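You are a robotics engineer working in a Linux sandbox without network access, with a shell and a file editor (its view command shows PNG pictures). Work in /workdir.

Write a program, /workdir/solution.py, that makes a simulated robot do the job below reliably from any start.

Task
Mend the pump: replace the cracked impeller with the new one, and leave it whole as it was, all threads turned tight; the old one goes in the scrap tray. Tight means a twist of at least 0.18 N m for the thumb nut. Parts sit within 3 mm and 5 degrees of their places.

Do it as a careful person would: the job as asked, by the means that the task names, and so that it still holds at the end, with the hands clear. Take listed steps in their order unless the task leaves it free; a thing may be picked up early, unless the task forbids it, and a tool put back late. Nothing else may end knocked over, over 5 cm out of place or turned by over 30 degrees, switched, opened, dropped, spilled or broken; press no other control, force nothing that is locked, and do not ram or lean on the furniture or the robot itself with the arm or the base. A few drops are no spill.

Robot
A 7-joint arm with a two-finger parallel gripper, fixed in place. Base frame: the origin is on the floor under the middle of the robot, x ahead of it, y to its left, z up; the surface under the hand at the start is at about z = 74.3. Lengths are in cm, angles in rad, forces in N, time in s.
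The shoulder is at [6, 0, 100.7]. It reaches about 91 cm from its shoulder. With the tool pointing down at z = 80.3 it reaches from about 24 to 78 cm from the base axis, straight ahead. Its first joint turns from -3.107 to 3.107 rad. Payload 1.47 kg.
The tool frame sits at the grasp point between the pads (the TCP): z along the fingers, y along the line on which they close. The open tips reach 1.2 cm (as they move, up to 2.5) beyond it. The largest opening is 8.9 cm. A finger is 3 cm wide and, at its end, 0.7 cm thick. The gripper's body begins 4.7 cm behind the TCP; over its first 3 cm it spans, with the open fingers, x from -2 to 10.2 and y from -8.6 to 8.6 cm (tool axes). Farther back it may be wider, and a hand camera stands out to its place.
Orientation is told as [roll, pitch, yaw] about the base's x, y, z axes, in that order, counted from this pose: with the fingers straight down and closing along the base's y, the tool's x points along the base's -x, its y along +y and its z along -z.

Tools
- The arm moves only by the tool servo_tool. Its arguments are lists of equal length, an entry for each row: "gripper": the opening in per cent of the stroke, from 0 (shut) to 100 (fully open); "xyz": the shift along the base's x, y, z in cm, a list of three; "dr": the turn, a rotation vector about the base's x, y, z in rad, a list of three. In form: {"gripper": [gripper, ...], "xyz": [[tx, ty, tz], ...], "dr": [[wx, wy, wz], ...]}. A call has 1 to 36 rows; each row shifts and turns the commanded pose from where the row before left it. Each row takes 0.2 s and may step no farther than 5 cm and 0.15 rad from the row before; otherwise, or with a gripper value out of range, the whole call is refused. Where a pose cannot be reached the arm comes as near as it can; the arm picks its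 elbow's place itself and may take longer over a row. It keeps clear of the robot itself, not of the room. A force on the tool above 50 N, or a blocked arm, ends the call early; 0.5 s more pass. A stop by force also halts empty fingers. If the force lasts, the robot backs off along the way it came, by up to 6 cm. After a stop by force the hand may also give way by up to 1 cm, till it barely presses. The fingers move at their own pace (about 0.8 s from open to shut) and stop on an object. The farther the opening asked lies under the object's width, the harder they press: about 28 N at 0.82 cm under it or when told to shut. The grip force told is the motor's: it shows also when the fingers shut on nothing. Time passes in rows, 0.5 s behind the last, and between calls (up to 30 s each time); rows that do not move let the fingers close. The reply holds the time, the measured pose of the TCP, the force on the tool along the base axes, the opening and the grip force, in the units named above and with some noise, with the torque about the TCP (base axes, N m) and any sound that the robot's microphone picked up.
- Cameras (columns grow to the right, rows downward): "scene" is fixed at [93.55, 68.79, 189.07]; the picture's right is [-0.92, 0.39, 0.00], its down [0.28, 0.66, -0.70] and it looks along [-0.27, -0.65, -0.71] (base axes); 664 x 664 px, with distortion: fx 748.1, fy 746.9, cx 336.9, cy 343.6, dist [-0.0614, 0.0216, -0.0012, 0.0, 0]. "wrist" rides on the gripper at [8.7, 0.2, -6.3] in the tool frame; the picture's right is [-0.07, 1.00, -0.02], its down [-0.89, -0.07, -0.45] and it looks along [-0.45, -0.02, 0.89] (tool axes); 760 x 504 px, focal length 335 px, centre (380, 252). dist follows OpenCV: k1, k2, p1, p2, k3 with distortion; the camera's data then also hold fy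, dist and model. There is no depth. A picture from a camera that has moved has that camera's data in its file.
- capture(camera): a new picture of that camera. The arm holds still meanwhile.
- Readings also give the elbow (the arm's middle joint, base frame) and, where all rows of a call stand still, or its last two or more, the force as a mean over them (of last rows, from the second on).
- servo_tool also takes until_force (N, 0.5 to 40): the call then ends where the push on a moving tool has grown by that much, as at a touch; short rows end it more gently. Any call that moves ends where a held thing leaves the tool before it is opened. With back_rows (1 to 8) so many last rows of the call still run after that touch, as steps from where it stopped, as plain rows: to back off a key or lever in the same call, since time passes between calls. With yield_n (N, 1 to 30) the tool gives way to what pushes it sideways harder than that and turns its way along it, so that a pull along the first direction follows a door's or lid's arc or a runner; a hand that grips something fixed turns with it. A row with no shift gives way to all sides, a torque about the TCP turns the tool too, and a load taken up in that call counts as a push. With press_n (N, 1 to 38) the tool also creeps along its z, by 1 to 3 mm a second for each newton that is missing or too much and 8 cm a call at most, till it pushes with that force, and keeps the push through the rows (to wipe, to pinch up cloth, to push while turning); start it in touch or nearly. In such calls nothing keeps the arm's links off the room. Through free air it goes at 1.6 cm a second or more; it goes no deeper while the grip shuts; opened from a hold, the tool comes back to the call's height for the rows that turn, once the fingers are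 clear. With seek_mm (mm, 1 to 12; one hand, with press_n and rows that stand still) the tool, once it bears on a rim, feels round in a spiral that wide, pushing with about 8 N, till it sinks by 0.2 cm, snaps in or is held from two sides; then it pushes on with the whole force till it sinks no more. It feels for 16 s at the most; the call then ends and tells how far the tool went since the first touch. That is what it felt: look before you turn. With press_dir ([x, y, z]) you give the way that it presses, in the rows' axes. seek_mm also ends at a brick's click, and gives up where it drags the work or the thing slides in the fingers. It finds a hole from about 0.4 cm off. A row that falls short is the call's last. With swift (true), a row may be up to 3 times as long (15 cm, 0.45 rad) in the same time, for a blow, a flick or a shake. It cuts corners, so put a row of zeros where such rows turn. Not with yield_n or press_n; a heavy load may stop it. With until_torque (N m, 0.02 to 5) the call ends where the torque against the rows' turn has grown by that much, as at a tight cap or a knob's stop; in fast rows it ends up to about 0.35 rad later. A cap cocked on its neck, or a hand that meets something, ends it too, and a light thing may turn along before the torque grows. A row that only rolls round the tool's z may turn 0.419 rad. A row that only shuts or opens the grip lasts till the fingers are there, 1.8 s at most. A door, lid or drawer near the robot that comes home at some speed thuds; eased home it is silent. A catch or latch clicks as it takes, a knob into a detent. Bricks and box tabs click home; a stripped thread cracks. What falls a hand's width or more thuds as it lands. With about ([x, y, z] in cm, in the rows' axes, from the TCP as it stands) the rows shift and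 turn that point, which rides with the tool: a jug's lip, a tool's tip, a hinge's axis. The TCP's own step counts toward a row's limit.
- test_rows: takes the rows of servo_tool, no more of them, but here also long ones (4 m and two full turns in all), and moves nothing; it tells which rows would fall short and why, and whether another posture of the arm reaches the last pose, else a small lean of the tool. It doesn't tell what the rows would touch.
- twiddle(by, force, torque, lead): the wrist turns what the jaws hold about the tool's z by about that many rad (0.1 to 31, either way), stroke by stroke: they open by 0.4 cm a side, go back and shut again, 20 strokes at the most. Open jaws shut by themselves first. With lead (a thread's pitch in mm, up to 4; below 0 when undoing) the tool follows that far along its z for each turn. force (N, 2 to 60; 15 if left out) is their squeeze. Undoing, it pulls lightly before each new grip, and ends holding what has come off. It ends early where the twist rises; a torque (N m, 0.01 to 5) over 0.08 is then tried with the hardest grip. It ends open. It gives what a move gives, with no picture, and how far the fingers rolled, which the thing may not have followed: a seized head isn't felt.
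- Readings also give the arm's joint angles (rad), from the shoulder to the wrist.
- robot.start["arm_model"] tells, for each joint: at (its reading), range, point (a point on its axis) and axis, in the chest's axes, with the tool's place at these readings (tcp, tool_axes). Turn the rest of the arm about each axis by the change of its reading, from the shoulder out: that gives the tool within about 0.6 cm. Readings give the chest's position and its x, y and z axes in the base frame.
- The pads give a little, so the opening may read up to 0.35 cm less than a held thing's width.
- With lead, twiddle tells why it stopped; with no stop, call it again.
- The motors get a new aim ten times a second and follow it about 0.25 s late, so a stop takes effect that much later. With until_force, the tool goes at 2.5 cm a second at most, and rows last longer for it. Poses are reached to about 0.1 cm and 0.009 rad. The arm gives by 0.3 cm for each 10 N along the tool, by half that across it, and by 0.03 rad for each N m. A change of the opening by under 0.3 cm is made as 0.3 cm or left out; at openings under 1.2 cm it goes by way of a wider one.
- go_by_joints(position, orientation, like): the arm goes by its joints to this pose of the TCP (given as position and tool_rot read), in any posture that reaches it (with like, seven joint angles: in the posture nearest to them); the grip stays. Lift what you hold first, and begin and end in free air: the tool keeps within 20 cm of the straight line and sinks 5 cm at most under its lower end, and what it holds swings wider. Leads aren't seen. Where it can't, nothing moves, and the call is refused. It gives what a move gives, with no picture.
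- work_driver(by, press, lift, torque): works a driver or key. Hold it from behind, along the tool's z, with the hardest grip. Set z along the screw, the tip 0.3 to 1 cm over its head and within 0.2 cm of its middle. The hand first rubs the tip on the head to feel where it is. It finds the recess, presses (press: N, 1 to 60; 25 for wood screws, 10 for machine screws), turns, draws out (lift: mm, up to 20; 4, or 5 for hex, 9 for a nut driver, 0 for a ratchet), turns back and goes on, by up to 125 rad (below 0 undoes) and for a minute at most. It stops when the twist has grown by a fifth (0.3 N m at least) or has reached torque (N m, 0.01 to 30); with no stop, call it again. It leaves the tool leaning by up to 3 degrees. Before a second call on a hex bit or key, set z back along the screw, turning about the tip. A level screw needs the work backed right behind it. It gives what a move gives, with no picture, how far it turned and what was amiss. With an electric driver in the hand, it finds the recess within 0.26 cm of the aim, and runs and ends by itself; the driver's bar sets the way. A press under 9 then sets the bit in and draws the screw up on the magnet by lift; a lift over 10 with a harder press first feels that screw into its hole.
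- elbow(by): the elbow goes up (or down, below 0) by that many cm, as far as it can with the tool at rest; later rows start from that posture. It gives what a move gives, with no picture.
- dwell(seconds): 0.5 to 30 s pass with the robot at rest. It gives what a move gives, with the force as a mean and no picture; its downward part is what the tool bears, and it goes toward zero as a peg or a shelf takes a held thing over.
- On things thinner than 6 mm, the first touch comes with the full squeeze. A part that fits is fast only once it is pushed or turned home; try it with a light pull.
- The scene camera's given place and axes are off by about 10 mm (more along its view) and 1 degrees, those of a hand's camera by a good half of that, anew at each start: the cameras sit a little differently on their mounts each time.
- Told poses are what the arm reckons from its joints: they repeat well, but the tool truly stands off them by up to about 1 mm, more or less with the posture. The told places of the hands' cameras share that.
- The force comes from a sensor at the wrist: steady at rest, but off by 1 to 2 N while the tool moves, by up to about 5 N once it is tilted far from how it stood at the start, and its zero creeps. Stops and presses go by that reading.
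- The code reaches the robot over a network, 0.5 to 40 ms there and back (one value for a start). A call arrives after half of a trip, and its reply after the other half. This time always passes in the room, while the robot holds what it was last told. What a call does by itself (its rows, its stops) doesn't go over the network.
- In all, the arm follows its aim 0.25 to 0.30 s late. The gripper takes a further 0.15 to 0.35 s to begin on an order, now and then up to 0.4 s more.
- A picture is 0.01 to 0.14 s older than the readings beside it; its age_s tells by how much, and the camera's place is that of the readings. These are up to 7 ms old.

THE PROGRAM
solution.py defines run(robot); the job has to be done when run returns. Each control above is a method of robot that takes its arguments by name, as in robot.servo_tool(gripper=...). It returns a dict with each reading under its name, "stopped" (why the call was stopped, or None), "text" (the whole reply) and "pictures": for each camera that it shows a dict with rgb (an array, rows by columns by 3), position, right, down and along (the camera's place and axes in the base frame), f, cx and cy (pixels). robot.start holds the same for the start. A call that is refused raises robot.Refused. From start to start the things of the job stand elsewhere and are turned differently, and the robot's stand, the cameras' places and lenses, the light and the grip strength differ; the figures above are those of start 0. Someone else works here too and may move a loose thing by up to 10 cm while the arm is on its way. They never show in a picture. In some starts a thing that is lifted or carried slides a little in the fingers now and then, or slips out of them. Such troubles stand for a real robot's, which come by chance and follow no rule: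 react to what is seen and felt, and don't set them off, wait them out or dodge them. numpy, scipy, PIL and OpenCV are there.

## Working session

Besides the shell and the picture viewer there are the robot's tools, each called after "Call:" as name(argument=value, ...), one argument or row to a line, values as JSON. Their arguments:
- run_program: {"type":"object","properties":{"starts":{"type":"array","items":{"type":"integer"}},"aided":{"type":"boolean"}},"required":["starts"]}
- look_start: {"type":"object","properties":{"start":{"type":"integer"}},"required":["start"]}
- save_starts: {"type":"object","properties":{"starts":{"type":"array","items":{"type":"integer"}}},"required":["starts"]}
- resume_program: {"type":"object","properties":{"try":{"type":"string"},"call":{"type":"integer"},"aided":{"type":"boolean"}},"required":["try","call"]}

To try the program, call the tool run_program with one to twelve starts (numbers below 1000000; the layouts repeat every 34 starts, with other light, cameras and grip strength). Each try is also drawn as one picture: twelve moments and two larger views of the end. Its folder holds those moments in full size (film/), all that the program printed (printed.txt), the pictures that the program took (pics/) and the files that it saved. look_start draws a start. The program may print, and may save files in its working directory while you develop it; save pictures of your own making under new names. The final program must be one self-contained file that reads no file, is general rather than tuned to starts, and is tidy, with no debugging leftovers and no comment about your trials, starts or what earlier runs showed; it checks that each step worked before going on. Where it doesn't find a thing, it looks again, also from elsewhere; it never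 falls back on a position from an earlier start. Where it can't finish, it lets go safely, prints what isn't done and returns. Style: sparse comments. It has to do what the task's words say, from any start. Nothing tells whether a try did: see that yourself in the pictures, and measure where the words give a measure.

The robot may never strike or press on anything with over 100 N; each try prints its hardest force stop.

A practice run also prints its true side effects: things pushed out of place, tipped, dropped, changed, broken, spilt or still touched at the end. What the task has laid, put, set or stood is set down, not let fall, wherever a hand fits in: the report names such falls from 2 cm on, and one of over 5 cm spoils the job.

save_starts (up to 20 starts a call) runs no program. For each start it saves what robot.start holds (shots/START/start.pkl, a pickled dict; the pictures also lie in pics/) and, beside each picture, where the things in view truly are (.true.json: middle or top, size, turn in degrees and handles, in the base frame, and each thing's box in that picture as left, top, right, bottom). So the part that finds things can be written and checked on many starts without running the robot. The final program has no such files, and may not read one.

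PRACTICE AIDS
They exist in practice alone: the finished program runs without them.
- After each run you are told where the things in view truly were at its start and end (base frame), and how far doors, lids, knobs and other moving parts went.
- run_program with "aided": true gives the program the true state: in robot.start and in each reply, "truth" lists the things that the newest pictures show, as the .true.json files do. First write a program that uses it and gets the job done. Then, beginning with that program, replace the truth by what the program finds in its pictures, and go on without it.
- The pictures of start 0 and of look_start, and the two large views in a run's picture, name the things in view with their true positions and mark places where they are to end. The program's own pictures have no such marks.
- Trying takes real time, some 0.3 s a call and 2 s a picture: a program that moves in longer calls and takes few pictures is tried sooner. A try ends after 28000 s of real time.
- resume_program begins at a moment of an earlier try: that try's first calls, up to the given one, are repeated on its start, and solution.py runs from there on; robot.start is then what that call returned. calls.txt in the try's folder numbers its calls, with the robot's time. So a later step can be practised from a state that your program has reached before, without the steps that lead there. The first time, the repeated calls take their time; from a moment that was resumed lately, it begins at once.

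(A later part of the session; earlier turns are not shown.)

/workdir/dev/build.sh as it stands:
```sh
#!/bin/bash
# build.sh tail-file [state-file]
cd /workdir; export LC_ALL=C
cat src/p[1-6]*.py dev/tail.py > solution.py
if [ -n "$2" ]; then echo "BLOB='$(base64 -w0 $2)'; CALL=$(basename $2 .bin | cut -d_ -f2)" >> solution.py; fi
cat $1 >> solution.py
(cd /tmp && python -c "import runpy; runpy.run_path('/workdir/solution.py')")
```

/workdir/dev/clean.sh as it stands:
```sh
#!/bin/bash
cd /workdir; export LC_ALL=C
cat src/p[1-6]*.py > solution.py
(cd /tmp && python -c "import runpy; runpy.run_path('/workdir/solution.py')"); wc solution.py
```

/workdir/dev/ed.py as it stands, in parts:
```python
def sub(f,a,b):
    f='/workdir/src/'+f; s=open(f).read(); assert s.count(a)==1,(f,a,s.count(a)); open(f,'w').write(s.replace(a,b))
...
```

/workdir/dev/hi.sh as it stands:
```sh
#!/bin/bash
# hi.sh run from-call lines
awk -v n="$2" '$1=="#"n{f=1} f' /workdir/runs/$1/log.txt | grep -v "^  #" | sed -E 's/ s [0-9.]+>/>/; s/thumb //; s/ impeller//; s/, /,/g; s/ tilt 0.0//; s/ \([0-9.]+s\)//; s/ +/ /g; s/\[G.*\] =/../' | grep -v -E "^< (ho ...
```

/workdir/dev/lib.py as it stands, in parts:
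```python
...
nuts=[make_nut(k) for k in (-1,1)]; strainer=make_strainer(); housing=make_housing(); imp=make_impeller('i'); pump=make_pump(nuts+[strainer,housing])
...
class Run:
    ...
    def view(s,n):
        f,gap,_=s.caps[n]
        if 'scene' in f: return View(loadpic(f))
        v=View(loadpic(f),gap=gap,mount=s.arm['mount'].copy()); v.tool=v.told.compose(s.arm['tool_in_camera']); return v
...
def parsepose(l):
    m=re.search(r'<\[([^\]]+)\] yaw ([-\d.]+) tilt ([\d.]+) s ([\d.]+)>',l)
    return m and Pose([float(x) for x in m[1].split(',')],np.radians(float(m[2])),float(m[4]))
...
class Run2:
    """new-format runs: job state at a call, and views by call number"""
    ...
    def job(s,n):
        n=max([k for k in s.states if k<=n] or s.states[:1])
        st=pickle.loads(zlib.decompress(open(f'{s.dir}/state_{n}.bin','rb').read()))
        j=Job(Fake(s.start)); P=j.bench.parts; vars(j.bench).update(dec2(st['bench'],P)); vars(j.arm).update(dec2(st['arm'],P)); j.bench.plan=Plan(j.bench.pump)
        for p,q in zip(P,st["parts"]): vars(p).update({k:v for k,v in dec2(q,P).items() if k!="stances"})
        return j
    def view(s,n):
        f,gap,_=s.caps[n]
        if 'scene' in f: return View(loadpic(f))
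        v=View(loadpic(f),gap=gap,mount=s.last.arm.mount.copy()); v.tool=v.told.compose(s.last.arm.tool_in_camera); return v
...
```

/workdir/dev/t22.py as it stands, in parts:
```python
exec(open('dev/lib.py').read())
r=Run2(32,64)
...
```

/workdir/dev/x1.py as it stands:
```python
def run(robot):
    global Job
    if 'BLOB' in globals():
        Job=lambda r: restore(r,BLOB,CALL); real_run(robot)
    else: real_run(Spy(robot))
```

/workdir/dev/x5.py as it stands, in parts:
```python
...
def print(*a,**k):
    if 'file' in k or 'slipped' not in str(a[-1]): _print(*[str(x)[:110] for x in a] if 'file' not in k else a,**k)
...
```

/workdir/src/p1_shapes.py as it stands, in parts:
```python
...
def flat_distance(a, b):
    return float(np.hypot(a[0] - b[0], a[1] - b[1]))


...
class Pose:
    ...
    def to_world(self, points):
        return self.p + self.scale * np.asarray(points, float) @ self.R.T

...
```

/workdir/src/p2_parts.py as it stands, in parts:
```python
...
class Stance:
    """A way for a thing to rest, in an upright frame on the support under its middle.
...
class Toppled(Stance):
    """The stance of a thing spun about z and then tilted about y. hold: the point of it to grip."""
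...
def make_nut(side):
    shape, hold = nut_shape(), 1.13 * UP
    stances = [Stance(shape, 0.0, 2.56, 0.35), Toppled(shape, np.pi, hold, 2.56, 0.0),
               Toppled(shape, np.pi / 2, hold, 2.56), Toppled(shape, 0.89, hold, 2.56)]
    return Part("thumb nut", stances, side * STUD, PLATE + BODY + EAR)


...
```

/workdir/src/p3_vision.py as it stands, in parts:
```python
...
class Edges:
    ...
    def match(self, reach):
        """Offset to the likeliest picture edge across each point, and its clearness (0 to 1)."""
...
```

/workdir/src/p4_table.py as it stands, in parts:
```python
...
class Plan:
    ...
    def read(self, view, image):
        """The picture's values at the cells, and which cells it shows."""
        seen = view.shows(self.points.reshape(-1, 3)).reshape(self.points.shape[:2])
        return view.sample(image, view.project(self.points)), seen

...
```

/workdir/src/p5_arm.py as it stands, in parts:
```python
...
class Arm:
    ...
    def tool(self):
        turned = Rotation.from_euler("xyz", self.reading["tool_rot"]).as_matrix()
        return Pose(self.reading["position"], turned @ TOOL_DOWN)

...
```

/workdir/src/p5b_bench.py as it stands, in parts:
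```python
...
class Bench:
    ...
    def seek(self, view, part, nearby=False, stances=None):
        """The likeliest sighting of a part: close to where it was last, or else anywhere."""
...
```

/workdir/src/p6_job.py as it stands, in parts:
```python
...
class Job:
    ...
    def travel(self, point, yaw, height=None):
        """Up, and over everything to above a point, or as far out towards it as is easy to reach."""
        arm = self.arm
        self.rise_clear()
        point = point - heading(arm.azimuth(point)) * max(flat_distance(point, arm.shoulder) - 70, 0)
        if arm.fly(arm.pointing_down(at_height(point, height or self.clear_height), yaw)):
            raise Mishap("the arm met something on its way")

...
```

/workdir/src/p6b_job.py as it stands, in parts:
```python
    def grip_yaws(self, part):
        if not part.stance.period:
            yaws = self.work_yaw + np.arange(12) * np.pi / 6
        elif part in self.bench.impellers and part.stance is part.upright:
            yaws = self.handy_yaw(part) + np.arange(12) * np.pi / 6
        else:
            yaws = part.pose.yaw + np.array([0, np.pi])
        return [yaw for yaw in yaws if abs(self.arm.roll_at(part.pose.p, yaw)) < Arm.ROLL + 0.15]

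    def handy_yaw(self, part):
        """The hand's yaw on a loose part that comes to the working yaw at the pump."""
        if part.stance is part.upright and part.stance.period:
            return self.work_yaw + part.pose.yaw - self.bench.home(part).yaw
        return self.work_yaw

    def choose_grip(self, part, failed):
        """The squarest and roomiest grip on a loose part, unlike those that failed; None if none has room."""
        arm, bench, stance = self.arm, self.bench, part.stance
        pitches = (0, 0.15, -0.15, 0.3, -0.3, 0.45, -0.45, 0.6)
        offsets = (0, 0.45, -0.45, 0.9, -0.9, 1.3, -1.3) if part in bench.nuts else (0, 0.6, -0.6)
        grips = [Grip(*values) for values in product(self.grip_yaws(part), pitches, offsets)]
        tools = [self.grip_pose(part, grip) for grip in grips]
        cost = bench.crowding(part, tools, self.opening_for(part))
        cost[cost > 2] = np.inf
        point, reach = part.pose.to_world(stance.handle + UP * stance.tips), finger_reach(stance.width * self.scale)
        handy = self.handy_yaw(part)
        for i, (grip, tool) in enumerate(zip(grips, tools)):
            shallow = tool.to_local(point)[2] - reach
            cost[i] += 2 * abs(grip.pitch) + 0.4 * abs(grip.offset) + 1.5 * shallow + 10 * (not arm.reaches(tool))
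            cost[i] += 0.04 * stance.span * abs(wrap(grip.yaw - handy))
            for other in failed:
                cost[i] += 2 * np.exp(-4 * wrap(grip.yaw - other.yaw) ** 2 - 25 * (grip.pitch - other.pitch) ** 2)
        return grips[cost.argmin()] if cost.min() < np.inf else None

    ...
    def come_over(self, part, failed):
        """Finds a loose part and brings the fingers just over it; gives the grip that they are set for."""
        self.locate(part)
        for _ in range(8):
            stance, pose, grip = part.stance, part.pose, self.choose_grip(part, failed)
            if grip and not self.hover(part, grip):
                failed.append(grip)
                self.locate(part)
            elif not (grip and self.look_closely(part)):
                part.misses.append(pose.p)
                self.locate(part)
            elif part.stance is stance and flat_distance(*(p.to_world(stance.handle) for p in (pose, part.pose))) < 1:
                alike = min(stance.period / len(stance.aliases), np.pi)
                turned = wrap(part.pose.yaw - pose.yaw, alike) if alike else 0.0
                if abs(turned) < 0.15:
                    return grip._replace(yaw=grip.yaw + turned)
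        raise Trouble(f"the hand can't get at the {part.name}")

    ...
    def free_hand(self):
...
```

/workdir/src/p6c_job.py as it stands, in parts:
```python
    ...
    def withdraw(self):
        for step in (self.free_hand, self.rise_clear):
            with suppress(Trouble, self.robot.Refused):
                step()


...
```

```bash
cd /workdir && rm -rf src_bak4 && cp -r src src_bak4 && cat > /tmp/e.py <<'E'
exec(open('/workdir/dev/ed.py').read())
sub('p2_parts.py','''    stances = [Stance(shape, 0.0, 2.56, 0.35), Toppled(shape, np.pi, hold, 2.56, 0.0),
               Toppled(shape, np.pi / 2, hold, 2.56), Toppled(shape, 0.89, hold, 2.56)]
''','''    on_edge, on_collar, propped = np.pi / 2, 0.89, 2.45
    stances = [Stance(shape, 0.0, 2.56, 0.35), Toppled(shape, np.pi, hold, 2.56, 0.0)]
    stances += [Toppled(shape, tilt, hold, 2.56) for tilt in (on_edge, on_collar, propped)]
''')
sub('p6b_job.py','''        if not part.stance.period:
            yaws = self.work_yaw + np.arange(12) * np.pi / 6
        elif part in self.bench.impellers and part.stance is part.upright:
            yaws = self.handy_yaw(part) + np.arange(12) * np.pi / 6
''','''        all_round = np.arange(12) * np.pi / 6
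        if not part.stance.period or part in self.bench.impellers and part.stance is part.upright:
            yaws = self.handy_yaw(part) + all_round
        elif part in self.bench.nuts:
            yaws = part.pose.yaw + all_round
''')
sub('p6b_job.py','''            for other in failed:
                cost[i] += 2 * np.exp''','''            if stance.tilt and stance.period:
                cost[i] += 2.5 * abs(np.sin(grip.yaw - part.pose.yaw))
            for other in failed:
                cost[i] += 2 * np.exp''')
sub('p6b_job.py','''        for _ in range(8):
            stance, pose, grip''','''        for attempt in range(10):
            stance, pose, grip''')
sub('p6b_job.py','''            elif part.stance is stance and flat_distance(*(p.to_world(stance.handle) for p in (pose, part.pose))) < 1:
''','''            elif flat_distance(pose.to_world(stance.handle), part.pose.to_world(part.stance.handle)) < 1:
''')
sub('p6b_job.py','''                if abs(turned) < 0.15:
                    return grip._replace(yaw=grip.yaw + turned)
''','''                if part.stance is stance and abs(turned) < 0.15:
                    return grip._replace(yaw=grip.yaw + turned)
                # Seen along its axis a nut's stance stays in doubt, but any grip will lift it.
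                if part in self.bench.nuts and attempt > 2:
                    return grip
''')
E
cat dev/ed.py; grep -n "def grip_yaws\|def come_over" src/*.py
```

```text
def sub(f,a,b):
    f='/workdir/src/'+f; s=open(f).read(); assert s.count(a)==1,(f,a,s.count(a)); open(f,'w').write(s.replace(a,b))
def between(f,a,b,new):
    f='/workdir/src/'+f; s=open(f).read(); i=s.index(a); k=s.index(b,i+1); open(f,'w').write(s[:i]+new+s[k:])
src/p6b_job.py:1:    def grip_yaws(self, part):
src/p6b_job.py:47:    def come_over(self, part, failed):
```

```bash
cd /workdir && python /tmp/e.py && nproc && cat > dev/t23.py <<'E'
exec(open('dev/lib.py').read())
from multiprocessing import Pool
def work(d):
    m=re.match(r'runs/(\d+)_start(\d+)',d); out=[]
    r=Run2(int(m[1]),int(m[2]))
    for n,(f,g,l) in r.caps.items():
        m=re.match(r'< seek thumb nut([AB]) (True \[st[\d.]+\] )?= ([\d.]+) st([\d.]+)',l)
        if not m or m[2] or float(m[3])<0.55: continue
        j=r.job(n); b=j.bench; p=b.nuts['AB'.index(m[1])]; p.misses=[]; p.pose=parsepose(l)
        p.stance=min(p.stances,key=lambda s:abs(s.tilt-float(m[4])))
        s=b.seek(r.view(n),p,True); s2=b.seek(r.view(n),p,True,[p.stances[-1]]) if 0 else None
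        out.append((d,n,m[4],'%.2f'%s.stance.tilt,float(m[3]),round(s.merit,2)))
    return out
R=sum(Pool(4).map(work,sorted(glob.glob('runs/03[123]_start*'))),[])
from collections import Counter
print(Counter((x[2],x[3]) for x in R))
for x in R:
    if x[2]!=x[3]: print(x)
E
OMP_NUM_THREADS=1 python dev/t23.py
```

```text
2
Counter()
```

```bash
cd /workdir && grep "seek thumb" runs/032_start64/log.txt | head -4; sed -i 's/nut(\[AB\]) (True/nut([AB]) +(True/; s/< seek thumb/< seek +thumb/' dev/t23.py; OMP_NUM_THREADS=1 python dev/t23.py
```

```text
Counter({('0.00', '0.00'): 78, ('3.14', '3.14'): 12, ('1.57', '1.57'): 7, ('0.89', '2.45'): 5, ('0.89', '0.89'): 2, ('0.89', '0.00'): 1, ('1.57', '2.45'): 1})
('runs/031_start46', 92, '0.89', '0.00', 0.63, np.float64(0.64))
('runs/032_start64', 139, '0.89', '2.45', 0.59, np.float64(0.72))
('runs/032_start64', 142, '1.57', '2.45', 0.64, np.float64(0.65))
('runs/032_start64', 152, '0.89', '2.45', 0.62, np.float64(0.8))
('runs/032_start64', 416, '0.89', '2.45', 0.59, np.float64(0.69))
('runs/032_start64', 421, '0.89', '2.45', 0.67, np.float64(0.83))
('runs/032_start64', 424, '0.89', '2.45', 0.63, np.float64(0.79))
```

```bash
cd /workdir && dev/build.sh dev/x1.py runs/032_start64/state_404.bin && sed -n 400,408p runs/032_start64/calls.txt | cut -c1-120
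```

```text
400 737.9 s servo_tool
401 739.3 s servo_tool
402 740.9 s servo_tool
403 744.0 s servo_tool
404 745.0 s servo_tool
405 746.1 s servo_tool
406 747.0 s go_by_joints
407 747.1 s capture
408 748.8 s servo_tool
```

Call:
resume_program(
  try="032_start64",
  call=404,
)

```text
start 64: the program ran to its end; ended at 1071 s after 147 calls; force stops 0; side effects: none; picture: runs/034_start64/film.png
truly, at the start (base frame, cm): new impeller middle [33.5, -35.3, 74.3], turned -27.0 degrees; pump housing middle [57.7, -34.5, 86.2], turned -133.0 degrees; pump strainer middle [59.2, -35.9, 87.8], turned -133.0 degrees; thumb nut middle [63.3, -31.5, 87.8], turned -133.0 degrees; thumb nut middle [55.1, -40.3, 87.8], turned -133.0 degrees; sump scrap top [41.6, -47.3, 73.4], turned 90.0 degrees
truly, at the end (base frame, cm): pump housing middle [57.7, -34.5, 86.2], turned -133.0 degrees; pump strainer middle [59.2, -36.0, 87.9], turned -133.0 degrees; thumb nut middle [63.3, -31.5, 87.8], turned 45.0 degrees; thumb nut middle [55.1, -40.3, 87.8], turned -109.0 degrees; cracked impeller middle [41.6, -47.2, 74.6], turned -133.0 degrees; sump scrap top [41.6, -47.3, 73.4], turned 90.0 degrees; scrap tray middle [41.6, -47.3, 74.3], turned 90.0 degrees; leaflet middle [86.0, -36.1, 85.5], turned -133.0 degrees
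#457 step 10 the thumb nut slipped from the fingers
The pump is mended, and the cracked impeller is in the scrap tray.
```

```bash
cd /workdir && dev/hi.sh 034_start64 405 50
```

```text
< seek nutB True [st0.89] = 0.71 st0.89 <[64.43,-26.05,73.47] yaw 54.9 tilt 38.8> 
< choose_grip nutB [] = G(4.10,-0.15,-1.30) 
< seek nutB = 0.64 st2.45 <[64.16,-26.97,73.11] yaw -129.7> 
< choose_grip nutB [] = G(-2.26,0.00,-1.30) 
< hover nutB G(-2.26,0.00,-1.30) = False 
< seek nutB True [st2.45] = 0.69 st2.45 <[64.14,-26.87,73.12] yaw -141.8> 
< choose_grip nutB .. G(-2.47,-0.45,0.00) 
< seek nutB = 0.69 st2.45 <[64.11,-26.9,73.13] yaw -132.7> 
< choose_grip nutB .. G(-2.32,-0.45,0.00) 
< seek nutB = 0.72 st2.45 <[64.14,-26.87,73.12] yaw -134.6> 
< is_square nutB = False 
> park nutB @ 430
< choose_spot nutB [] = [[54.19,-14.89,73.12],4.16] 
< check_grip nutB = None <[-0.26,-0.02,-3.25] yaw 0.9 tilt 25.9>
< seek nutB True [st2.45] = 0.57 st2.45 <[54.15,-14.96,73.12] yaw -137.0> 
< seek nutB = 0.73 st0.00 <[54.17,-15.0,73.12] yaw 0.0> 
< choose_grip nutB [] = G(-2.32,0.00,0.00) 
< seek nutB = 0.80 st3.14 <[54.06,-15.18,73.13] yaw 0.0> 
< choose_grip nutB [] = G(-2.32,0.00,0.00) 
< seek nutB = 0.78 st3.14 <[54.06,-15.16,73.13] yaw 0.0> 
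< can_turn nutB = True 
> turn_over nutB @ 446
!!! Mishap the nut slipped from the fingers
=== STEP 10 screw on the second nut @ 457
< seek nutB = 0.79 st0.00 <[54.52,-15.37,73.12] yaw 0.0> 
< choose_grip nutB [] = G(-2.32,0.00,0.00) 
< seek nutB = 0.79 st0.00 <[54.54,-15.36,73.12] yaw 0.0> 
< can_turn nutB = False 
> start_nut nutB @ 469
< check_grip nutB = None <[0.16,-0.03,-2.84] yaw 0.0 tilt 0.5>
> run_down nutB @ 481
> press_home nutB 0 @ 508
=== STEP 11 tighten the first nut @ 511
> tighten nutA @ 511
=== STEP 12 tighten the second nut @ 532
> tighten nutB @ 532
> withdraw @ 550
```

```bash
cd /workdir && grep -E "^  #(41[2-9]|45[0-7]) " runs/034_start64/log.txt | cut -c1-260; grep -c "slipped" runs/03[123]_*/printed.txt | tr '\n' ' '
```

```text
  #412 servo 1 [0.0, 0.0, 0.0, 0.0]  t 761.1 p [65.54, -24.62, 79.27] r [0.004, -0.145, -2.192] F [0.8, 0.6, -0.9] T -0.01 gap 3.48 0.1 q [-0.3, 0.8, -0.0, 1.3, -0.1, 1.0, -1.2] 
  #413 servo 3 [-0.55, -1.35, -0.36, -0.07] {'_force': 6} t 762.6 p [65.4, -25.31, 79.15] r [0.009, -0.025, -2.248] F [1.3, 1.6, -1.4] T 0.0 gap 3.48 0.1 q [-0.4, 0.8, 0.0, 1.4, -0.0, 0.9, -1.3] ['stopped in row 3: the force on the tool changed by as much as w
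  #414 servo 7 [0.15, 0.43, 17.05, -0.0]  t 764.6 p [65.5, -24.91, 96.21] r [0.0, 0.001, -2.246] F [0.7, 0.6, -1.1] T -0.01 gap 3.48 0.1 q [-0.4, 0.6, 0.0, 1.2, -0.0, 1.3, -1.3] 
  #415 go_by 0  {'sition': [64.16, -26.97, 96.2]} t 765.4 p [64.16, -26.92, 96.21] r [0.0, 0.002, -2.278] F [1.0, 0.5, -0.8] T 0.0 gap 3.48 0.0 q [-0.4, 0.6, 0.0, 1.2, -0.0, 1.3, -1.3] 
  #416 capture
  #417 servo 1 [0.0, 0.0, 0.0, 0.0]  t 766.8 p [64.16, -26.97, 96.2] r [0.0, 0.0, -2.278] F [0.8, 0.6, -1.1] T -0.01 gap 3.48 0.0 q [-0.4, 0.6, 0.0, 1.2, -0.0, 1.3, -1.3] 
  #418 go_by 0  {'sition': [72.6, -20.2, 96.2]} t 768.1 p [72.64, -20.2, 96.22] r [0.033, 0.021, -2.475] F [0.9, 0.8, -1.0] T 0.0 gap 3.48 0.1 q [-0.3, 0.9, 0.0, 0.7, -0.0, 1.5, -1.0] 
  #419 servo 6 [-6.62, -5.18, -17.36, -0.01] {'_force': 6} t 776.6 p [66.02, -25.39, 78.89] r [0.002, -0.448, -2.475] F [1.1, 0.6, -0.9] T -0.02 gap 3.48 0.1 q [-0.2, 1.1, -0.1, 0.8, -0.2, 1.5, -0.9] 
  #450 servo 3 [-0.03, -0.0, -1.52, 0.0]  t 858.5 p [54.72, -14.01, 77.78] r [0.005, 1.121, 1.016] F [0.9, 0.8, -0.8] T -0.04 gap 3.48 0.1 q [0.2, 0.9, -0.2, 1.5, -0.7, 1.6, 2.5] 
  #451 servo 27 [0.0, 0.0, -2.61, 0.0] {'_force': 4} t 864.4 p [54.77, -14.03, 75.5] r [0.004, 1.12, 1.014] F [0.8, 1.0, 0.1] T -0.05 gap 3.48 0.1 q [0.2, 1.0, -0.2, 1.4, -0.7, 1.5, 2.5] ['stopped in row 27: the force on the tool changed by as much as was aske
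  #452 servo 1 [0.0, 0.0, 0.15, 0.0]  t 865.2 p [54.78, -14.01, 75.59] r [0.004, 1.121, 1.016] F [0.7, 1.0, -0.6] T -0.03 gap 3.48 0.1 q [0.2, 1.0, -0.2, 1.4, -0.7, 1.5, 2.5] 
  #453 servo 1 [0.0, 0.0, 0.0, 0.0]  t 866.6 p [54.77, -14.01, 75.59] r [0.004, 1.12, 1.025] F [0.9, 1.0, -0.6] T -0.05 gap 2.36 27.2 q [0.2, 1.0, -0.2, 1.5, -0.7, 1.5, 2.5] 
  #454 servo 4 [0.0, 0.0, 2.3, 0.0]  t 868.0 p [54.71, -14.04, 77.91] r [0.005, 1.12, 1.025] F [0.7, 0.9, -1.3] T -0.03 gap 2.36 27.9 q [0.2, 0.9, -0.2, 1.5, -0.7, 1.5, 2.5] 
  #455 servo 12 [-1.59, -2.63, -0.09, -0.01]  t 870.9 p [53.19, -16.7, 77.81] r [0.005, -0.382, 1.005] F [0.4, 0.6, -1.2] T 0.01 gap 2.36 27.8 q [-0.8, 0.4, 0.4, 2.2, 0.4, 0.6, 1.3] 
  #456 servo 34 [0.0, 0.0, -3.32, 0.0] {'_force': 3.0} t 873.6 p [53.2, -16.68, 77.09] r [0.007, -0.38, 1.007] F [0.4, 0.5, -0.9] T 0.01 gap 0.0 22.4 q [-0.8, 0.4, 0.4, 2.1, 0.4, 0.6, 1.3] ['stopped in row 11: the force on the tool changed by as much as was as
  #457 dwell 0  {'econds': 3} t 877.2 p [53.21, -16.68, 77.09] r [0.007, -0.382, 1.007] F [0.4, 0.4, -0.9] T 0.0 gap 0.0 22.5 q [-0.8, 0.4, 0.4, 2.1, 0.4, 0.6, 1.3] 
runs/031_start36/printed.txt:2 runs/031_start37/printed.txt:0 runs/031_start38/printed.txt:1 runs/031_start39/printed.txt:0 runs/031_start40/printed.txt:0 runs/031_start42/printed.txt:0 runs/031_start43/printed.txt:1 runs/031_start44/printed.txt:0 runs/031_start46/printed.txt:3 runs/031_start48/printed.txt:0 runs/031_start50/printed.txt:2 runs/031_start51/printed.txt:0 runs/032_start52/printed.txt:0 runs/032_start59/printed.txt:1 runs/032_start64/printed.txt:3 runs/032_start65/printed.txt:0 runs/032_start66/printed.txt:0 runs/032_start67/printed.txt:0 runs/032_start68/printed.txt:0 runs/032_start69/printed.txt:0 runs/032_start75/printed.txt:0 runs/032_start79/printed.txt:2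 runs/032_start81/printed.txt:0 runs/032_start83/printed.txt:0 runs/033_start149/printed.txt:0 runs/033_start81/printed.txt:0 runs/033_start87/printed.txt:0 runs/033_start88/printed.txt:0 runs/033_start89/printed.txt:0 runs/033_start90/printed.txt:2 runs/033_start91/printed.txt:0 runs/033_start92/printed.txt:0 runs/033_start94/printed.txt:0 runs/033_start95/printed.txt:0 runs/033_start96/printed.txt:0 runs/033_start97/printed.txt:0 
```

```bash
cd /workdir && for d in runs/02[2-9]_* runs/03*; do [ -f $d/log.txt ] && grep -v "^  #" $d/log.txt | grep -A1 "^> turn_over" | awk -v d=$d '/^> turn_over/{n++; w=w" "$3$4} /^!!!/{m++} END{if(n) print d,n,m+0,w}'; done; grep -E "^  #(50[2-8]) " runs/032_start64/log.txt | cut -c1-240
```

```text
runs/022_start11 2 0  thumbnutA thumbnutA
runs/023_start21 2 0  thumbnutB thumbnutB
runs/023_start7 4 0  thumbnutA thumbnutA thumbnutB thumbnutB
runs/028_start102 1 0  strainer@
runs/028_start117 1 0  strainer@
runs/028_start120 1 0  newimpeller
runs/029_start123 2 0  housing@ thumbnutB
runs/031_start36 2 0  thumbnutB thumbnutB
runs/031_start38 2 0  thumbnutA thumbnutA
runs/031_start43 2 0  thumbnutB thumbnutB
runs/031_start46 3 0  thumbnutA thumbnutB thumbnutB
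runs/032_start64 3 1  thumbnutB thumbnutB thumbnutB
runs/032_start79 2 0  thumbnutA thumbnutA
runs/034_start64 1 1  thumbnutB
  #502 servo 9 [-0.01, 0.02, -16.91, -0.0] {'_force': 12} t 1059.7 p [66.47, -9.77, 79.35] r [-0.003, 1.119, 1.632] F [0.7, 1.1, -0.8] T -0.13 gap 3.48 0.1 q [0.5, 0.9, -0.4, 1.5, -0.9, 1.1, 2.3] 
  #503 servo 3 [0.02, -0.02, -1.55, 0.0]  t 1060.9 p [66.53, -9.86, 77.77] r [0.005, 1.127, 1.647] F [0.6, 1.0, -0.9] T -0.1 gap 3.48 0.1 q [0.5, 1.0, -0.4, 1.5, -0.9, 1.1, 2.3] 
  #504 servo 27 [0.0, 0.0, -2.61, 0.0] {'_force': 4} t 1066.7 p [66.54, -9.79, 75.46] r [0.005, 1.127, 1.647] F [0.3, 1.0, -0.1] T -0.11 gap 3.48 0.0 q [0.4, 1.0, -0.4, 1.5, -0.9, 1.1, 2.3] ['stopped in row 26: the force on the tool changed
  #505 servo 1 [0.0, 0.0, 0.15, 0.0]  t 1067.5 p [66.54, -9.78, 75.56] r [0.005, 1.127, 1.647] F [0.7, 0.9, -0.9] T -0.13 gap 3.48 0.0 q [0.5, 1.0, -0.4, 1.5, -0.9, 1.1, 2.3] 
  #506 servo 1 [0.0, 0.0, 0.0, 0.0]  t 1068.9 p [66.54, -9.78, 75.56] r [0.005, 1.127, 1.647] F [0.8, 0.9, -0.9] T -0.11 gap 2.4 27.7 q [0.5, 1.0, -0.4, 1.5, -0.9, 1.1, 2.3] 
  #507 servo 4 [0.0, 0.0, 2.3, 0.0]  t 1070.4 p [66.5, -9.82, 77.86] r [0.005, 1.127, 1.647] F [0.6, 1.1, -0.9] T -0.12 gap 0.0 22.3 q [0.5, 1.0, -0.4, 1.5, -0.9, 1.1, 2.3] ['stopped in row 4: the held thing left the tool; the commanded pos
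  #508 dwell 0  {'econds': 3} t 1074.0 p [66.51, -9.81, 77.85] r [0.005, 1.127, 1.647] F [0.6, 0.9, -0.8] T -0.12 gap 0.0 22.5 q [0.5, 1.0, -0.4, 1.5, -0.9, 1.1, 2.3] 
```

```bash
cd /workdir && cat > /tmp/e.py <<'E'
exec(open('/workdir/dev/ed.py').read())
sub('p6c_job.py','''        for step in (self.free_hand, self.rise_clear):
            with suppress(Trouble, self.robot.Refused):
                step()
''','''        """Sets down whatever is held, and takes the hand well clear."""
        with suppress(Trouble, self.robot.Refused):
            self.free_hand()
        if self.bench.pump:
            with suppress(Trouble, self.robot.Refused):
                self.travel(self.arm.tool.p, self.arm.yaw, self.bench.top + 14)
''')
E
python /tmp/e.py; cat src/p1_shapes.py src/p4_table.py
```

```text
"""Mends the pump: strips it, changes the impeller and builds it up again."""
from collections import namedtuple
from contextlib import suppress
from copy import copy
from functools import cached_property, partial
from itertools import chain, islice, product

import cv2
import numpy as np
from scipy import ndimage
from scipy.optimize import least_squares
from scipy.spatial.transform import Rotation

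UP = np.array([0.0, 0.0, 1.0])
TOOL_DOWN = np.diag([-1.0, 1.0, -1.0])
STROKE = 8.88


def turn(vector):
    return Rotation.from_rotvec(vector).as_matrix()


def rotation_vector(matrix):
    return Rotation.from_matrix(matrix).as_rotvec()


def yaw_matrix(yaw):
    return turn(UP * yaw)


def heading(yaw):
    return np.array([np.cos(yaw), np.sin(yaw), 0.0])


def wrap(angle, period=2 * np.pi):
    return (angle + period / 2) % period - period / 2


def unit(v):
    return v / np.maximum(np.linalg.norm(v, axis=-1, keepdims=True), 1e-9)


def at_height(point, z):
    return np.array([point[0], point[1], z], float)


def flat_distance(a, b):
    return float(np.hypot(a[0] - b[0], a[1] - b[1]))


def finger_reach(gap):
    """How far the fingertips stand beyond the TCP at this opening."""
    return float(np.interp(gap, [0, 1.8, 2.7, 4.0, 5.3, 7.1, 8.9],
                           [2.35, 2.44, 2.44, 2.33, 2.15, 1.76, 1.15]))


class Pose:
    def __init__(self, position, rotation=0.0, scale=1.0):
        self.p = np.array(position, float)
        self.R = yaw_matrix(rotation) if np.isscalar(rotation) else np.array(rotation, float)
        self.scale = scale

    @property
    def yaw(self):
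        return float(np.arctan2(self.R[1, 0] - self.R[0, 1], self.R[0, 0] + self.R[1, 1]))

    @property
    def tilt(self):
        return float(np.arccos(np.clip(self.R[2, 2], -1, 1)))

    def to_world(self, points):
        return self.p + self.scale * np.asarray(points, float) @ self.R.T

    def to_local(self, points):
        return (np.asarray(points, float) - self.p) @ self.R / self.scale

    def compose(self, other):
        return Pose(self.to_world(other.p), self.R @ other.R, self.scale * other.scale)

    def inverse(self):
        return Pose(self.to_local(np.zeros(3)), self.R.T, 1 / self.scale)

    def shifted(self, shift):
        return Pose(self.p + shift, self.R, self.scale)

    def spun(self, angle):
        return Pose(self.p, self.R @ yaw_matrix(angle), self.scale)

    def swung(self, rotation, pivot):
        return Pose(pivot + rotation @ (self.p - pivot), rotation @ self.R, self.scale)

    def nudged(self, step):
        """Shifted (0:3), turned (3:6) in its own axes, and scaled (6)."""
        return Pose(self.p + self.R @ step[:3], self.R @ turn(step[3:6]), self.scale * (1 + step[6]))


def hand_yaw(tool):
    return Pose(tool.p, tool.R @ TOOL_DOWN).yaw


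# ---------------------------------------------------------------- shapes

class Shape:
    """Sample points on a thing's edges, and the solids that may hide them."""

    def __init__(self, spacing=0.25):
        self.spacing = spacing
        self.rows = np.zeros((0, 8))  # point, tangent, radius of a round outline, coaxial flag
        self.cylinders, self.boxes = [], []
        self.solids_frame = Pose(np.zeros(3))

    def _add(self, points, tangents, radius=0.0, coaxial=False):
        extra = np.tile([radius, float(coaxial)], (len(points), 1))
        self.rows = np.vstack([self.rows, np.hstack([points, tangents, extra])])

    def ring(self, x, z, r, y=0.0):
        count = 4 * max(4, round(1.5 * np.sqrt(r) / self.spacing))
        a = (np.arange(count) + 0.5) * 2 * np.pi / count
        self._add(np.c_[x + r * np.cos(a), y + r * np.sin(a), np.full(count, z)],
                  np.c_[-np.sin(a), np.cos(a), np.zeros(count)], coaxial=x == 0 and y == 0)

    def line(self, a, b, count, radius=0.0):
        a, b = np.array(a, float), np.array(b, float)
        t = (np.arange(count)[:, None] + 1) / (count + 1)
        self._add(a + t * (b - a), np.tile(unit(b - a), (count, 1)), radius)

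    def outline(self, corners, z, count):
        for a, b in zip(corners, np.roll(corners, 1, axis=0)):
            self.line([*a, z], [*b, z], count)

    def rod(self, a, b, r, count):
        self.line(a, b, count, r)
        self.line(a, b, count, -r)

    def cylinder(self, x, r, low, high, foot=False):
        self.cylinders.append((x, r, low, high))
        self.ring(x, high, r)
        if foot:
            self.ring(x, low, r)

    def box(self, low, high):
        self.boxes.append((np.array(low, float), np.array(high, float)))

    def include(self, other, x=0.0, z=0.0):
        shift = np.array([x, 0.0, z])
        rows = other.rows.copy()
        rows[:, :3] += shift
        rows[:, 7] *= x == 0
        self.rows = np.vstack([self.rows, rows])
        self.cylinders += [(cx + x, r, low + z, high + z) for cx, r, low, high in other.cylinders]
        self.boxes += [(low + shift, high + shift) for low, high in other.boxes]

    def only(self, chosen):
        shape = copy(self)
        shape.rows = self.rows[chosen]
        return shape

    def moved(self, frame):
        shape = copy(self)
        coaxial = self.rows[:, 7] * (abs(frame.R[2, 2]) > 0.999)
        shape.rows = np.c_[frame.to_world(self.rows[:, :3]), self.rows[:, 3:6] @ frame.R.T, self.rows[:, 6], coaxial]
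        shape.solids_frame = frame
        return shape

    def distance(self, points):
        """Roughly how far each point is outside the solids."""
        p = self.solids_frame.to_local(points)
        gaps = [np.maximum(low - p, p - high).max(-1) for low, high in self.boxes]
        gaps += [np.max([np.hypot(p[..., 0] - x, p[..., 1]) - r, low - p[..., 2], p[..., 2] - high], axis=0)
                 for x, r, low, high in self.cylinders]
        return np.min(gaps, axis=0)

    def hides(self, points, eye, slack=0.04):
        """Which points lie in or behind a solid, seen from eye (all in the shape's frame)."""
        points, eye = self.solids_frame.to_local(points), self.solids_frame.to_local(eye)
        d = eye - points
        (px, py, pz), (dx, dy, dz) = points.T, np.where(np.abs(d) < 1e-9, 1e-9, d).T
        hidden = np.zeros(len(points), bool)
        if self.cylinders:
            x, r, low, high = np.array(self.cylinders).T[:, :, None]
            a, b = (low + slack - pz) / dz, (high - slack - pz) / dz
            first, last = np.maximum(np.minimum(a, b), 0), np.minimum(np.maximum(a, b), 1)
            t = np.clip(-((px - x) * dx + py * dy) / (dx * dx + dy * dy), first, last)
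            hidden |= ((first < last) & (np.hypot(px - x + t * dx, py + t * dy) < r - slack)).any(0)
        if self.boxes:
            low, high = np.array(self.boxes).transpose(1, 2, 0)[..., None]
            p, d = np.array([px, py, pz])[:, None], np.array([dx, dy, dz])[:, None]
            a, b = (low + slack - p) / d, (high - slack - p) / d
            hidden |= (np.maximum(np.minimum(a, b).max(0), 0) < np.minimum(np.maximum(a, b).min(0), 1)).any(0)
        return hidden

    def seen_from(self, eye):
        points, tangents = self.rows[:, :3], self.rows[:, 3:6]
        return points + self.rows[:, 6:7] * unit(np.cross(tangents, eye - points)), tangents


def rectangle(x, y):
    return np.array([[x, y], [-x, y], [-x, -y], [x, -y]])


# ---------------------------------------------------------------- the table

class Plan:
    """A grid of cells on a level plane round the pump, in the pump's axes."""
    CELL, HALF = 0.5, 50.0

    def __init__(self, pump, lift=0.0):
        self.frame = Pose(pump.p + lift * UP, pump.yaw)
        line = np.arange(-self.HALF, self.HALF, self.CELL)
        self.local = np.dstack([*np.meshgrid(line, line, indexing="ij"), np.zeros((len(line),) * 2)])
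        self.points = self.frame.to_world(self.local)

    def read(self, view, image):
        """The picture's values at the cells, and which cells it shows."""
        seen = view.shows(self.points.reshape(-1, 3)).reshape(self.points.shape[:2])
        return view.sample(image, view.project(self.points)), seen

    def lookup(self, cells, points):
        index = np.round((self.frame.to_local(points)[..., :2] + self.HALF) / self.CELL).astype(int)
        index = np.clip(index, 0, len(cells) - 1)
        return cells[index[..., 0], index[..., 1]]

    def distance(self, point):
        return np.linalg.norm((self.points - point)[..., :2], axis=-1)

    def share(self, cells, radius):
        return ndimage.gaussian_filter(cells.astype(float), radius / self.CELL)

    def clearance(self, free):
        return self.CELL * ndimage.distance_transform_edt(np.pad(free[1:-1, 1:-1], 1))


def board_distance(pump, points):
    outside = np.abs(pump.to_local(points)[..., :2]) - BOARD[:2]
    return pump.scale * np.linalg.norm(np.maximum(outside, 0), axis=-1)


def plain_cells(view, pump):
    """The cells that this view shows as plain table joined to that round the pump, and all that it shows."""
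    plan = Plan(pump)
    smooth = cv2.GaussianBlur(view.tone, (0, 0), 1.2)
    slope = np.sqrt(sum((cv2.Sobel(smooth, cv2.CV_32F, *d, scale=1 / 8) ** 2).mean(2) for d in ((1, 0), (0, 1))))
    slope, seen = plan.read(view, cv2.dilate(slope, np.ones((5, 5))))
    tone, _ = plan.read(view, smooth)
    tower = Shape()
    tower.cylinder(0, 7.0, 0, 17.0)
    seen &= ~tower.hides(pump.to_local(plan.points).reshape(-1, 3), pump.to_local(view.camera().p)).reshape(seen.shape)
    plain = seen & (slope < 0.014)
    beside = plain & (np.abs(board_distance(pump, plan.points) - 5) < 3)
    if beside.sum() < 100:
        return plain & False, seen & False
    change = tone - np.median(tone[beside], axis=0)
    light = change.mean(2)
    plain &= (np.abs(change - light[..., None]).max(2) < 0.07) & (np.abs(light) < 0.6)
    labels, _ = ndimage.label(ndimage.binary_opening(plain, iterations=2))
    counts = np.bincount(labels[beside], minlength=2)
    return (labels > 0) & np.isin(labels, np.flatnonzero(counts > 0.1 * beside.sum())), seen


def red_patches(view, pump):
    """The poses on the table of red patches of about the tray's size."""
    plan = Plan(pump, lift=0.7 * TRAY[2])
    tone, seen = plan.read(view, view.tone)
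    red, green, blue = tone.transpose(2, 0, 1)
    redness = seen * np.minimum(red - green - 0.7 * np.maximum(green - blue, 0), 1.5 * (red - blue))
    for limit in (0.2, 0.28, 0.36, 0.45, 0.6):
        filled = ndimage.binary_fill_holes(ndimage.binary_closing(redness > limit))
        labels, count = ndimage.label(ndimage.binary_opening(filled, iterations=2))
        for label in range(1, count + 1):
            cells = plan.local[labels == label][:, :2]
            (u, v), size, angle = cv2.minAreaRect(cells.astype(np.float32))
            if np.abs(np.sort(size)[::-1] - TRAY[:2]).sum() < 4.5 and len(cells) * plan.CELL ** 2 > 0.6 * np.prod(size):
                yield Pose(at_height(plan.frame.to_world([u, v, 0]), pump.p[2]), pump.yaw + np.radians(angle))
```

```bash
cd /workdir && dev/clean.sh && awk 'length>120' solution.py | wc -l; grep -n -i -E "DBG|open\(|truth|print\(|import " solution.py; python -m pyflakes solution.py 2>&1 | head; grep -n "#" solution.py | grep -v -- "-----" | cut -c1-150
```

```text
 1785  9384 82399 solution.py
0
2:from collections import namedtuple
3:from contextlib import suppress
4:from copy import copy
5:from functools import cached_property, partial
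6:from itertools import chain, islice, product
8:import cv2
9:import numpy as np
10:from scipy import ndimage
11:from scipy.optimize import least_squares
12:from scipy.spatial.transform import Rotation
1782:        print("The pump is mended, and the cracked impeller is in the scrap tray.")
1784:        print(f"Stopped: {trouble}. Not done: {'; '.join(name for name, _ in steps)}.")
python3.13: No module named pyflakes
108:        self.rows = np.zeros((0, 8))  # point, tangent, radius of a round outline, coaxial flag
202:# Nominal sizes; the pump's true scale is measured. A part's frame is at the middle of its
203:# foot, with x along the line of the studs (the impeller's: along its bore).
324:        self.misses = []  # places where it was thought to be, and was not
709:    WRIST = (7.6, 24.7)  # the wrist joint, from a TCP that points down: towards the base, and up
710:    STRETCH = 64.2       # shoulder to wrist joint, with the elbow not quite straight
711:    ROLL = 2.7           # the last joint's usable turn, either way
870:# The agreement from which a shape is worth a closer look, counts as seen, and ends a search.
941:        # Whatever stands behind the pump may be tall.
943:        # Parts are best laid near the pump and far from the table's edges.
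1070:TABLE = 74.3             # roughly; it is measured
1071:THREAD = 0.1             # the studs' pitch
1072:TWISTS = (0.27, 0.23)    # N m: aimed at, and made do with where the pads slip; tight is 0.18
1073:PITCHES = (-0.38, 1.12)  # how far the hand can pitch at the table, with its camera down and up
1075:# pitch: about the line on which the fingers close; offset: of the part across the fingers' width
1328:                # Seen along its axis a nut's stance stays in doubt, but any grip will lift it.
1353:        # The pads set the part's axis square to the line on which they close.
```

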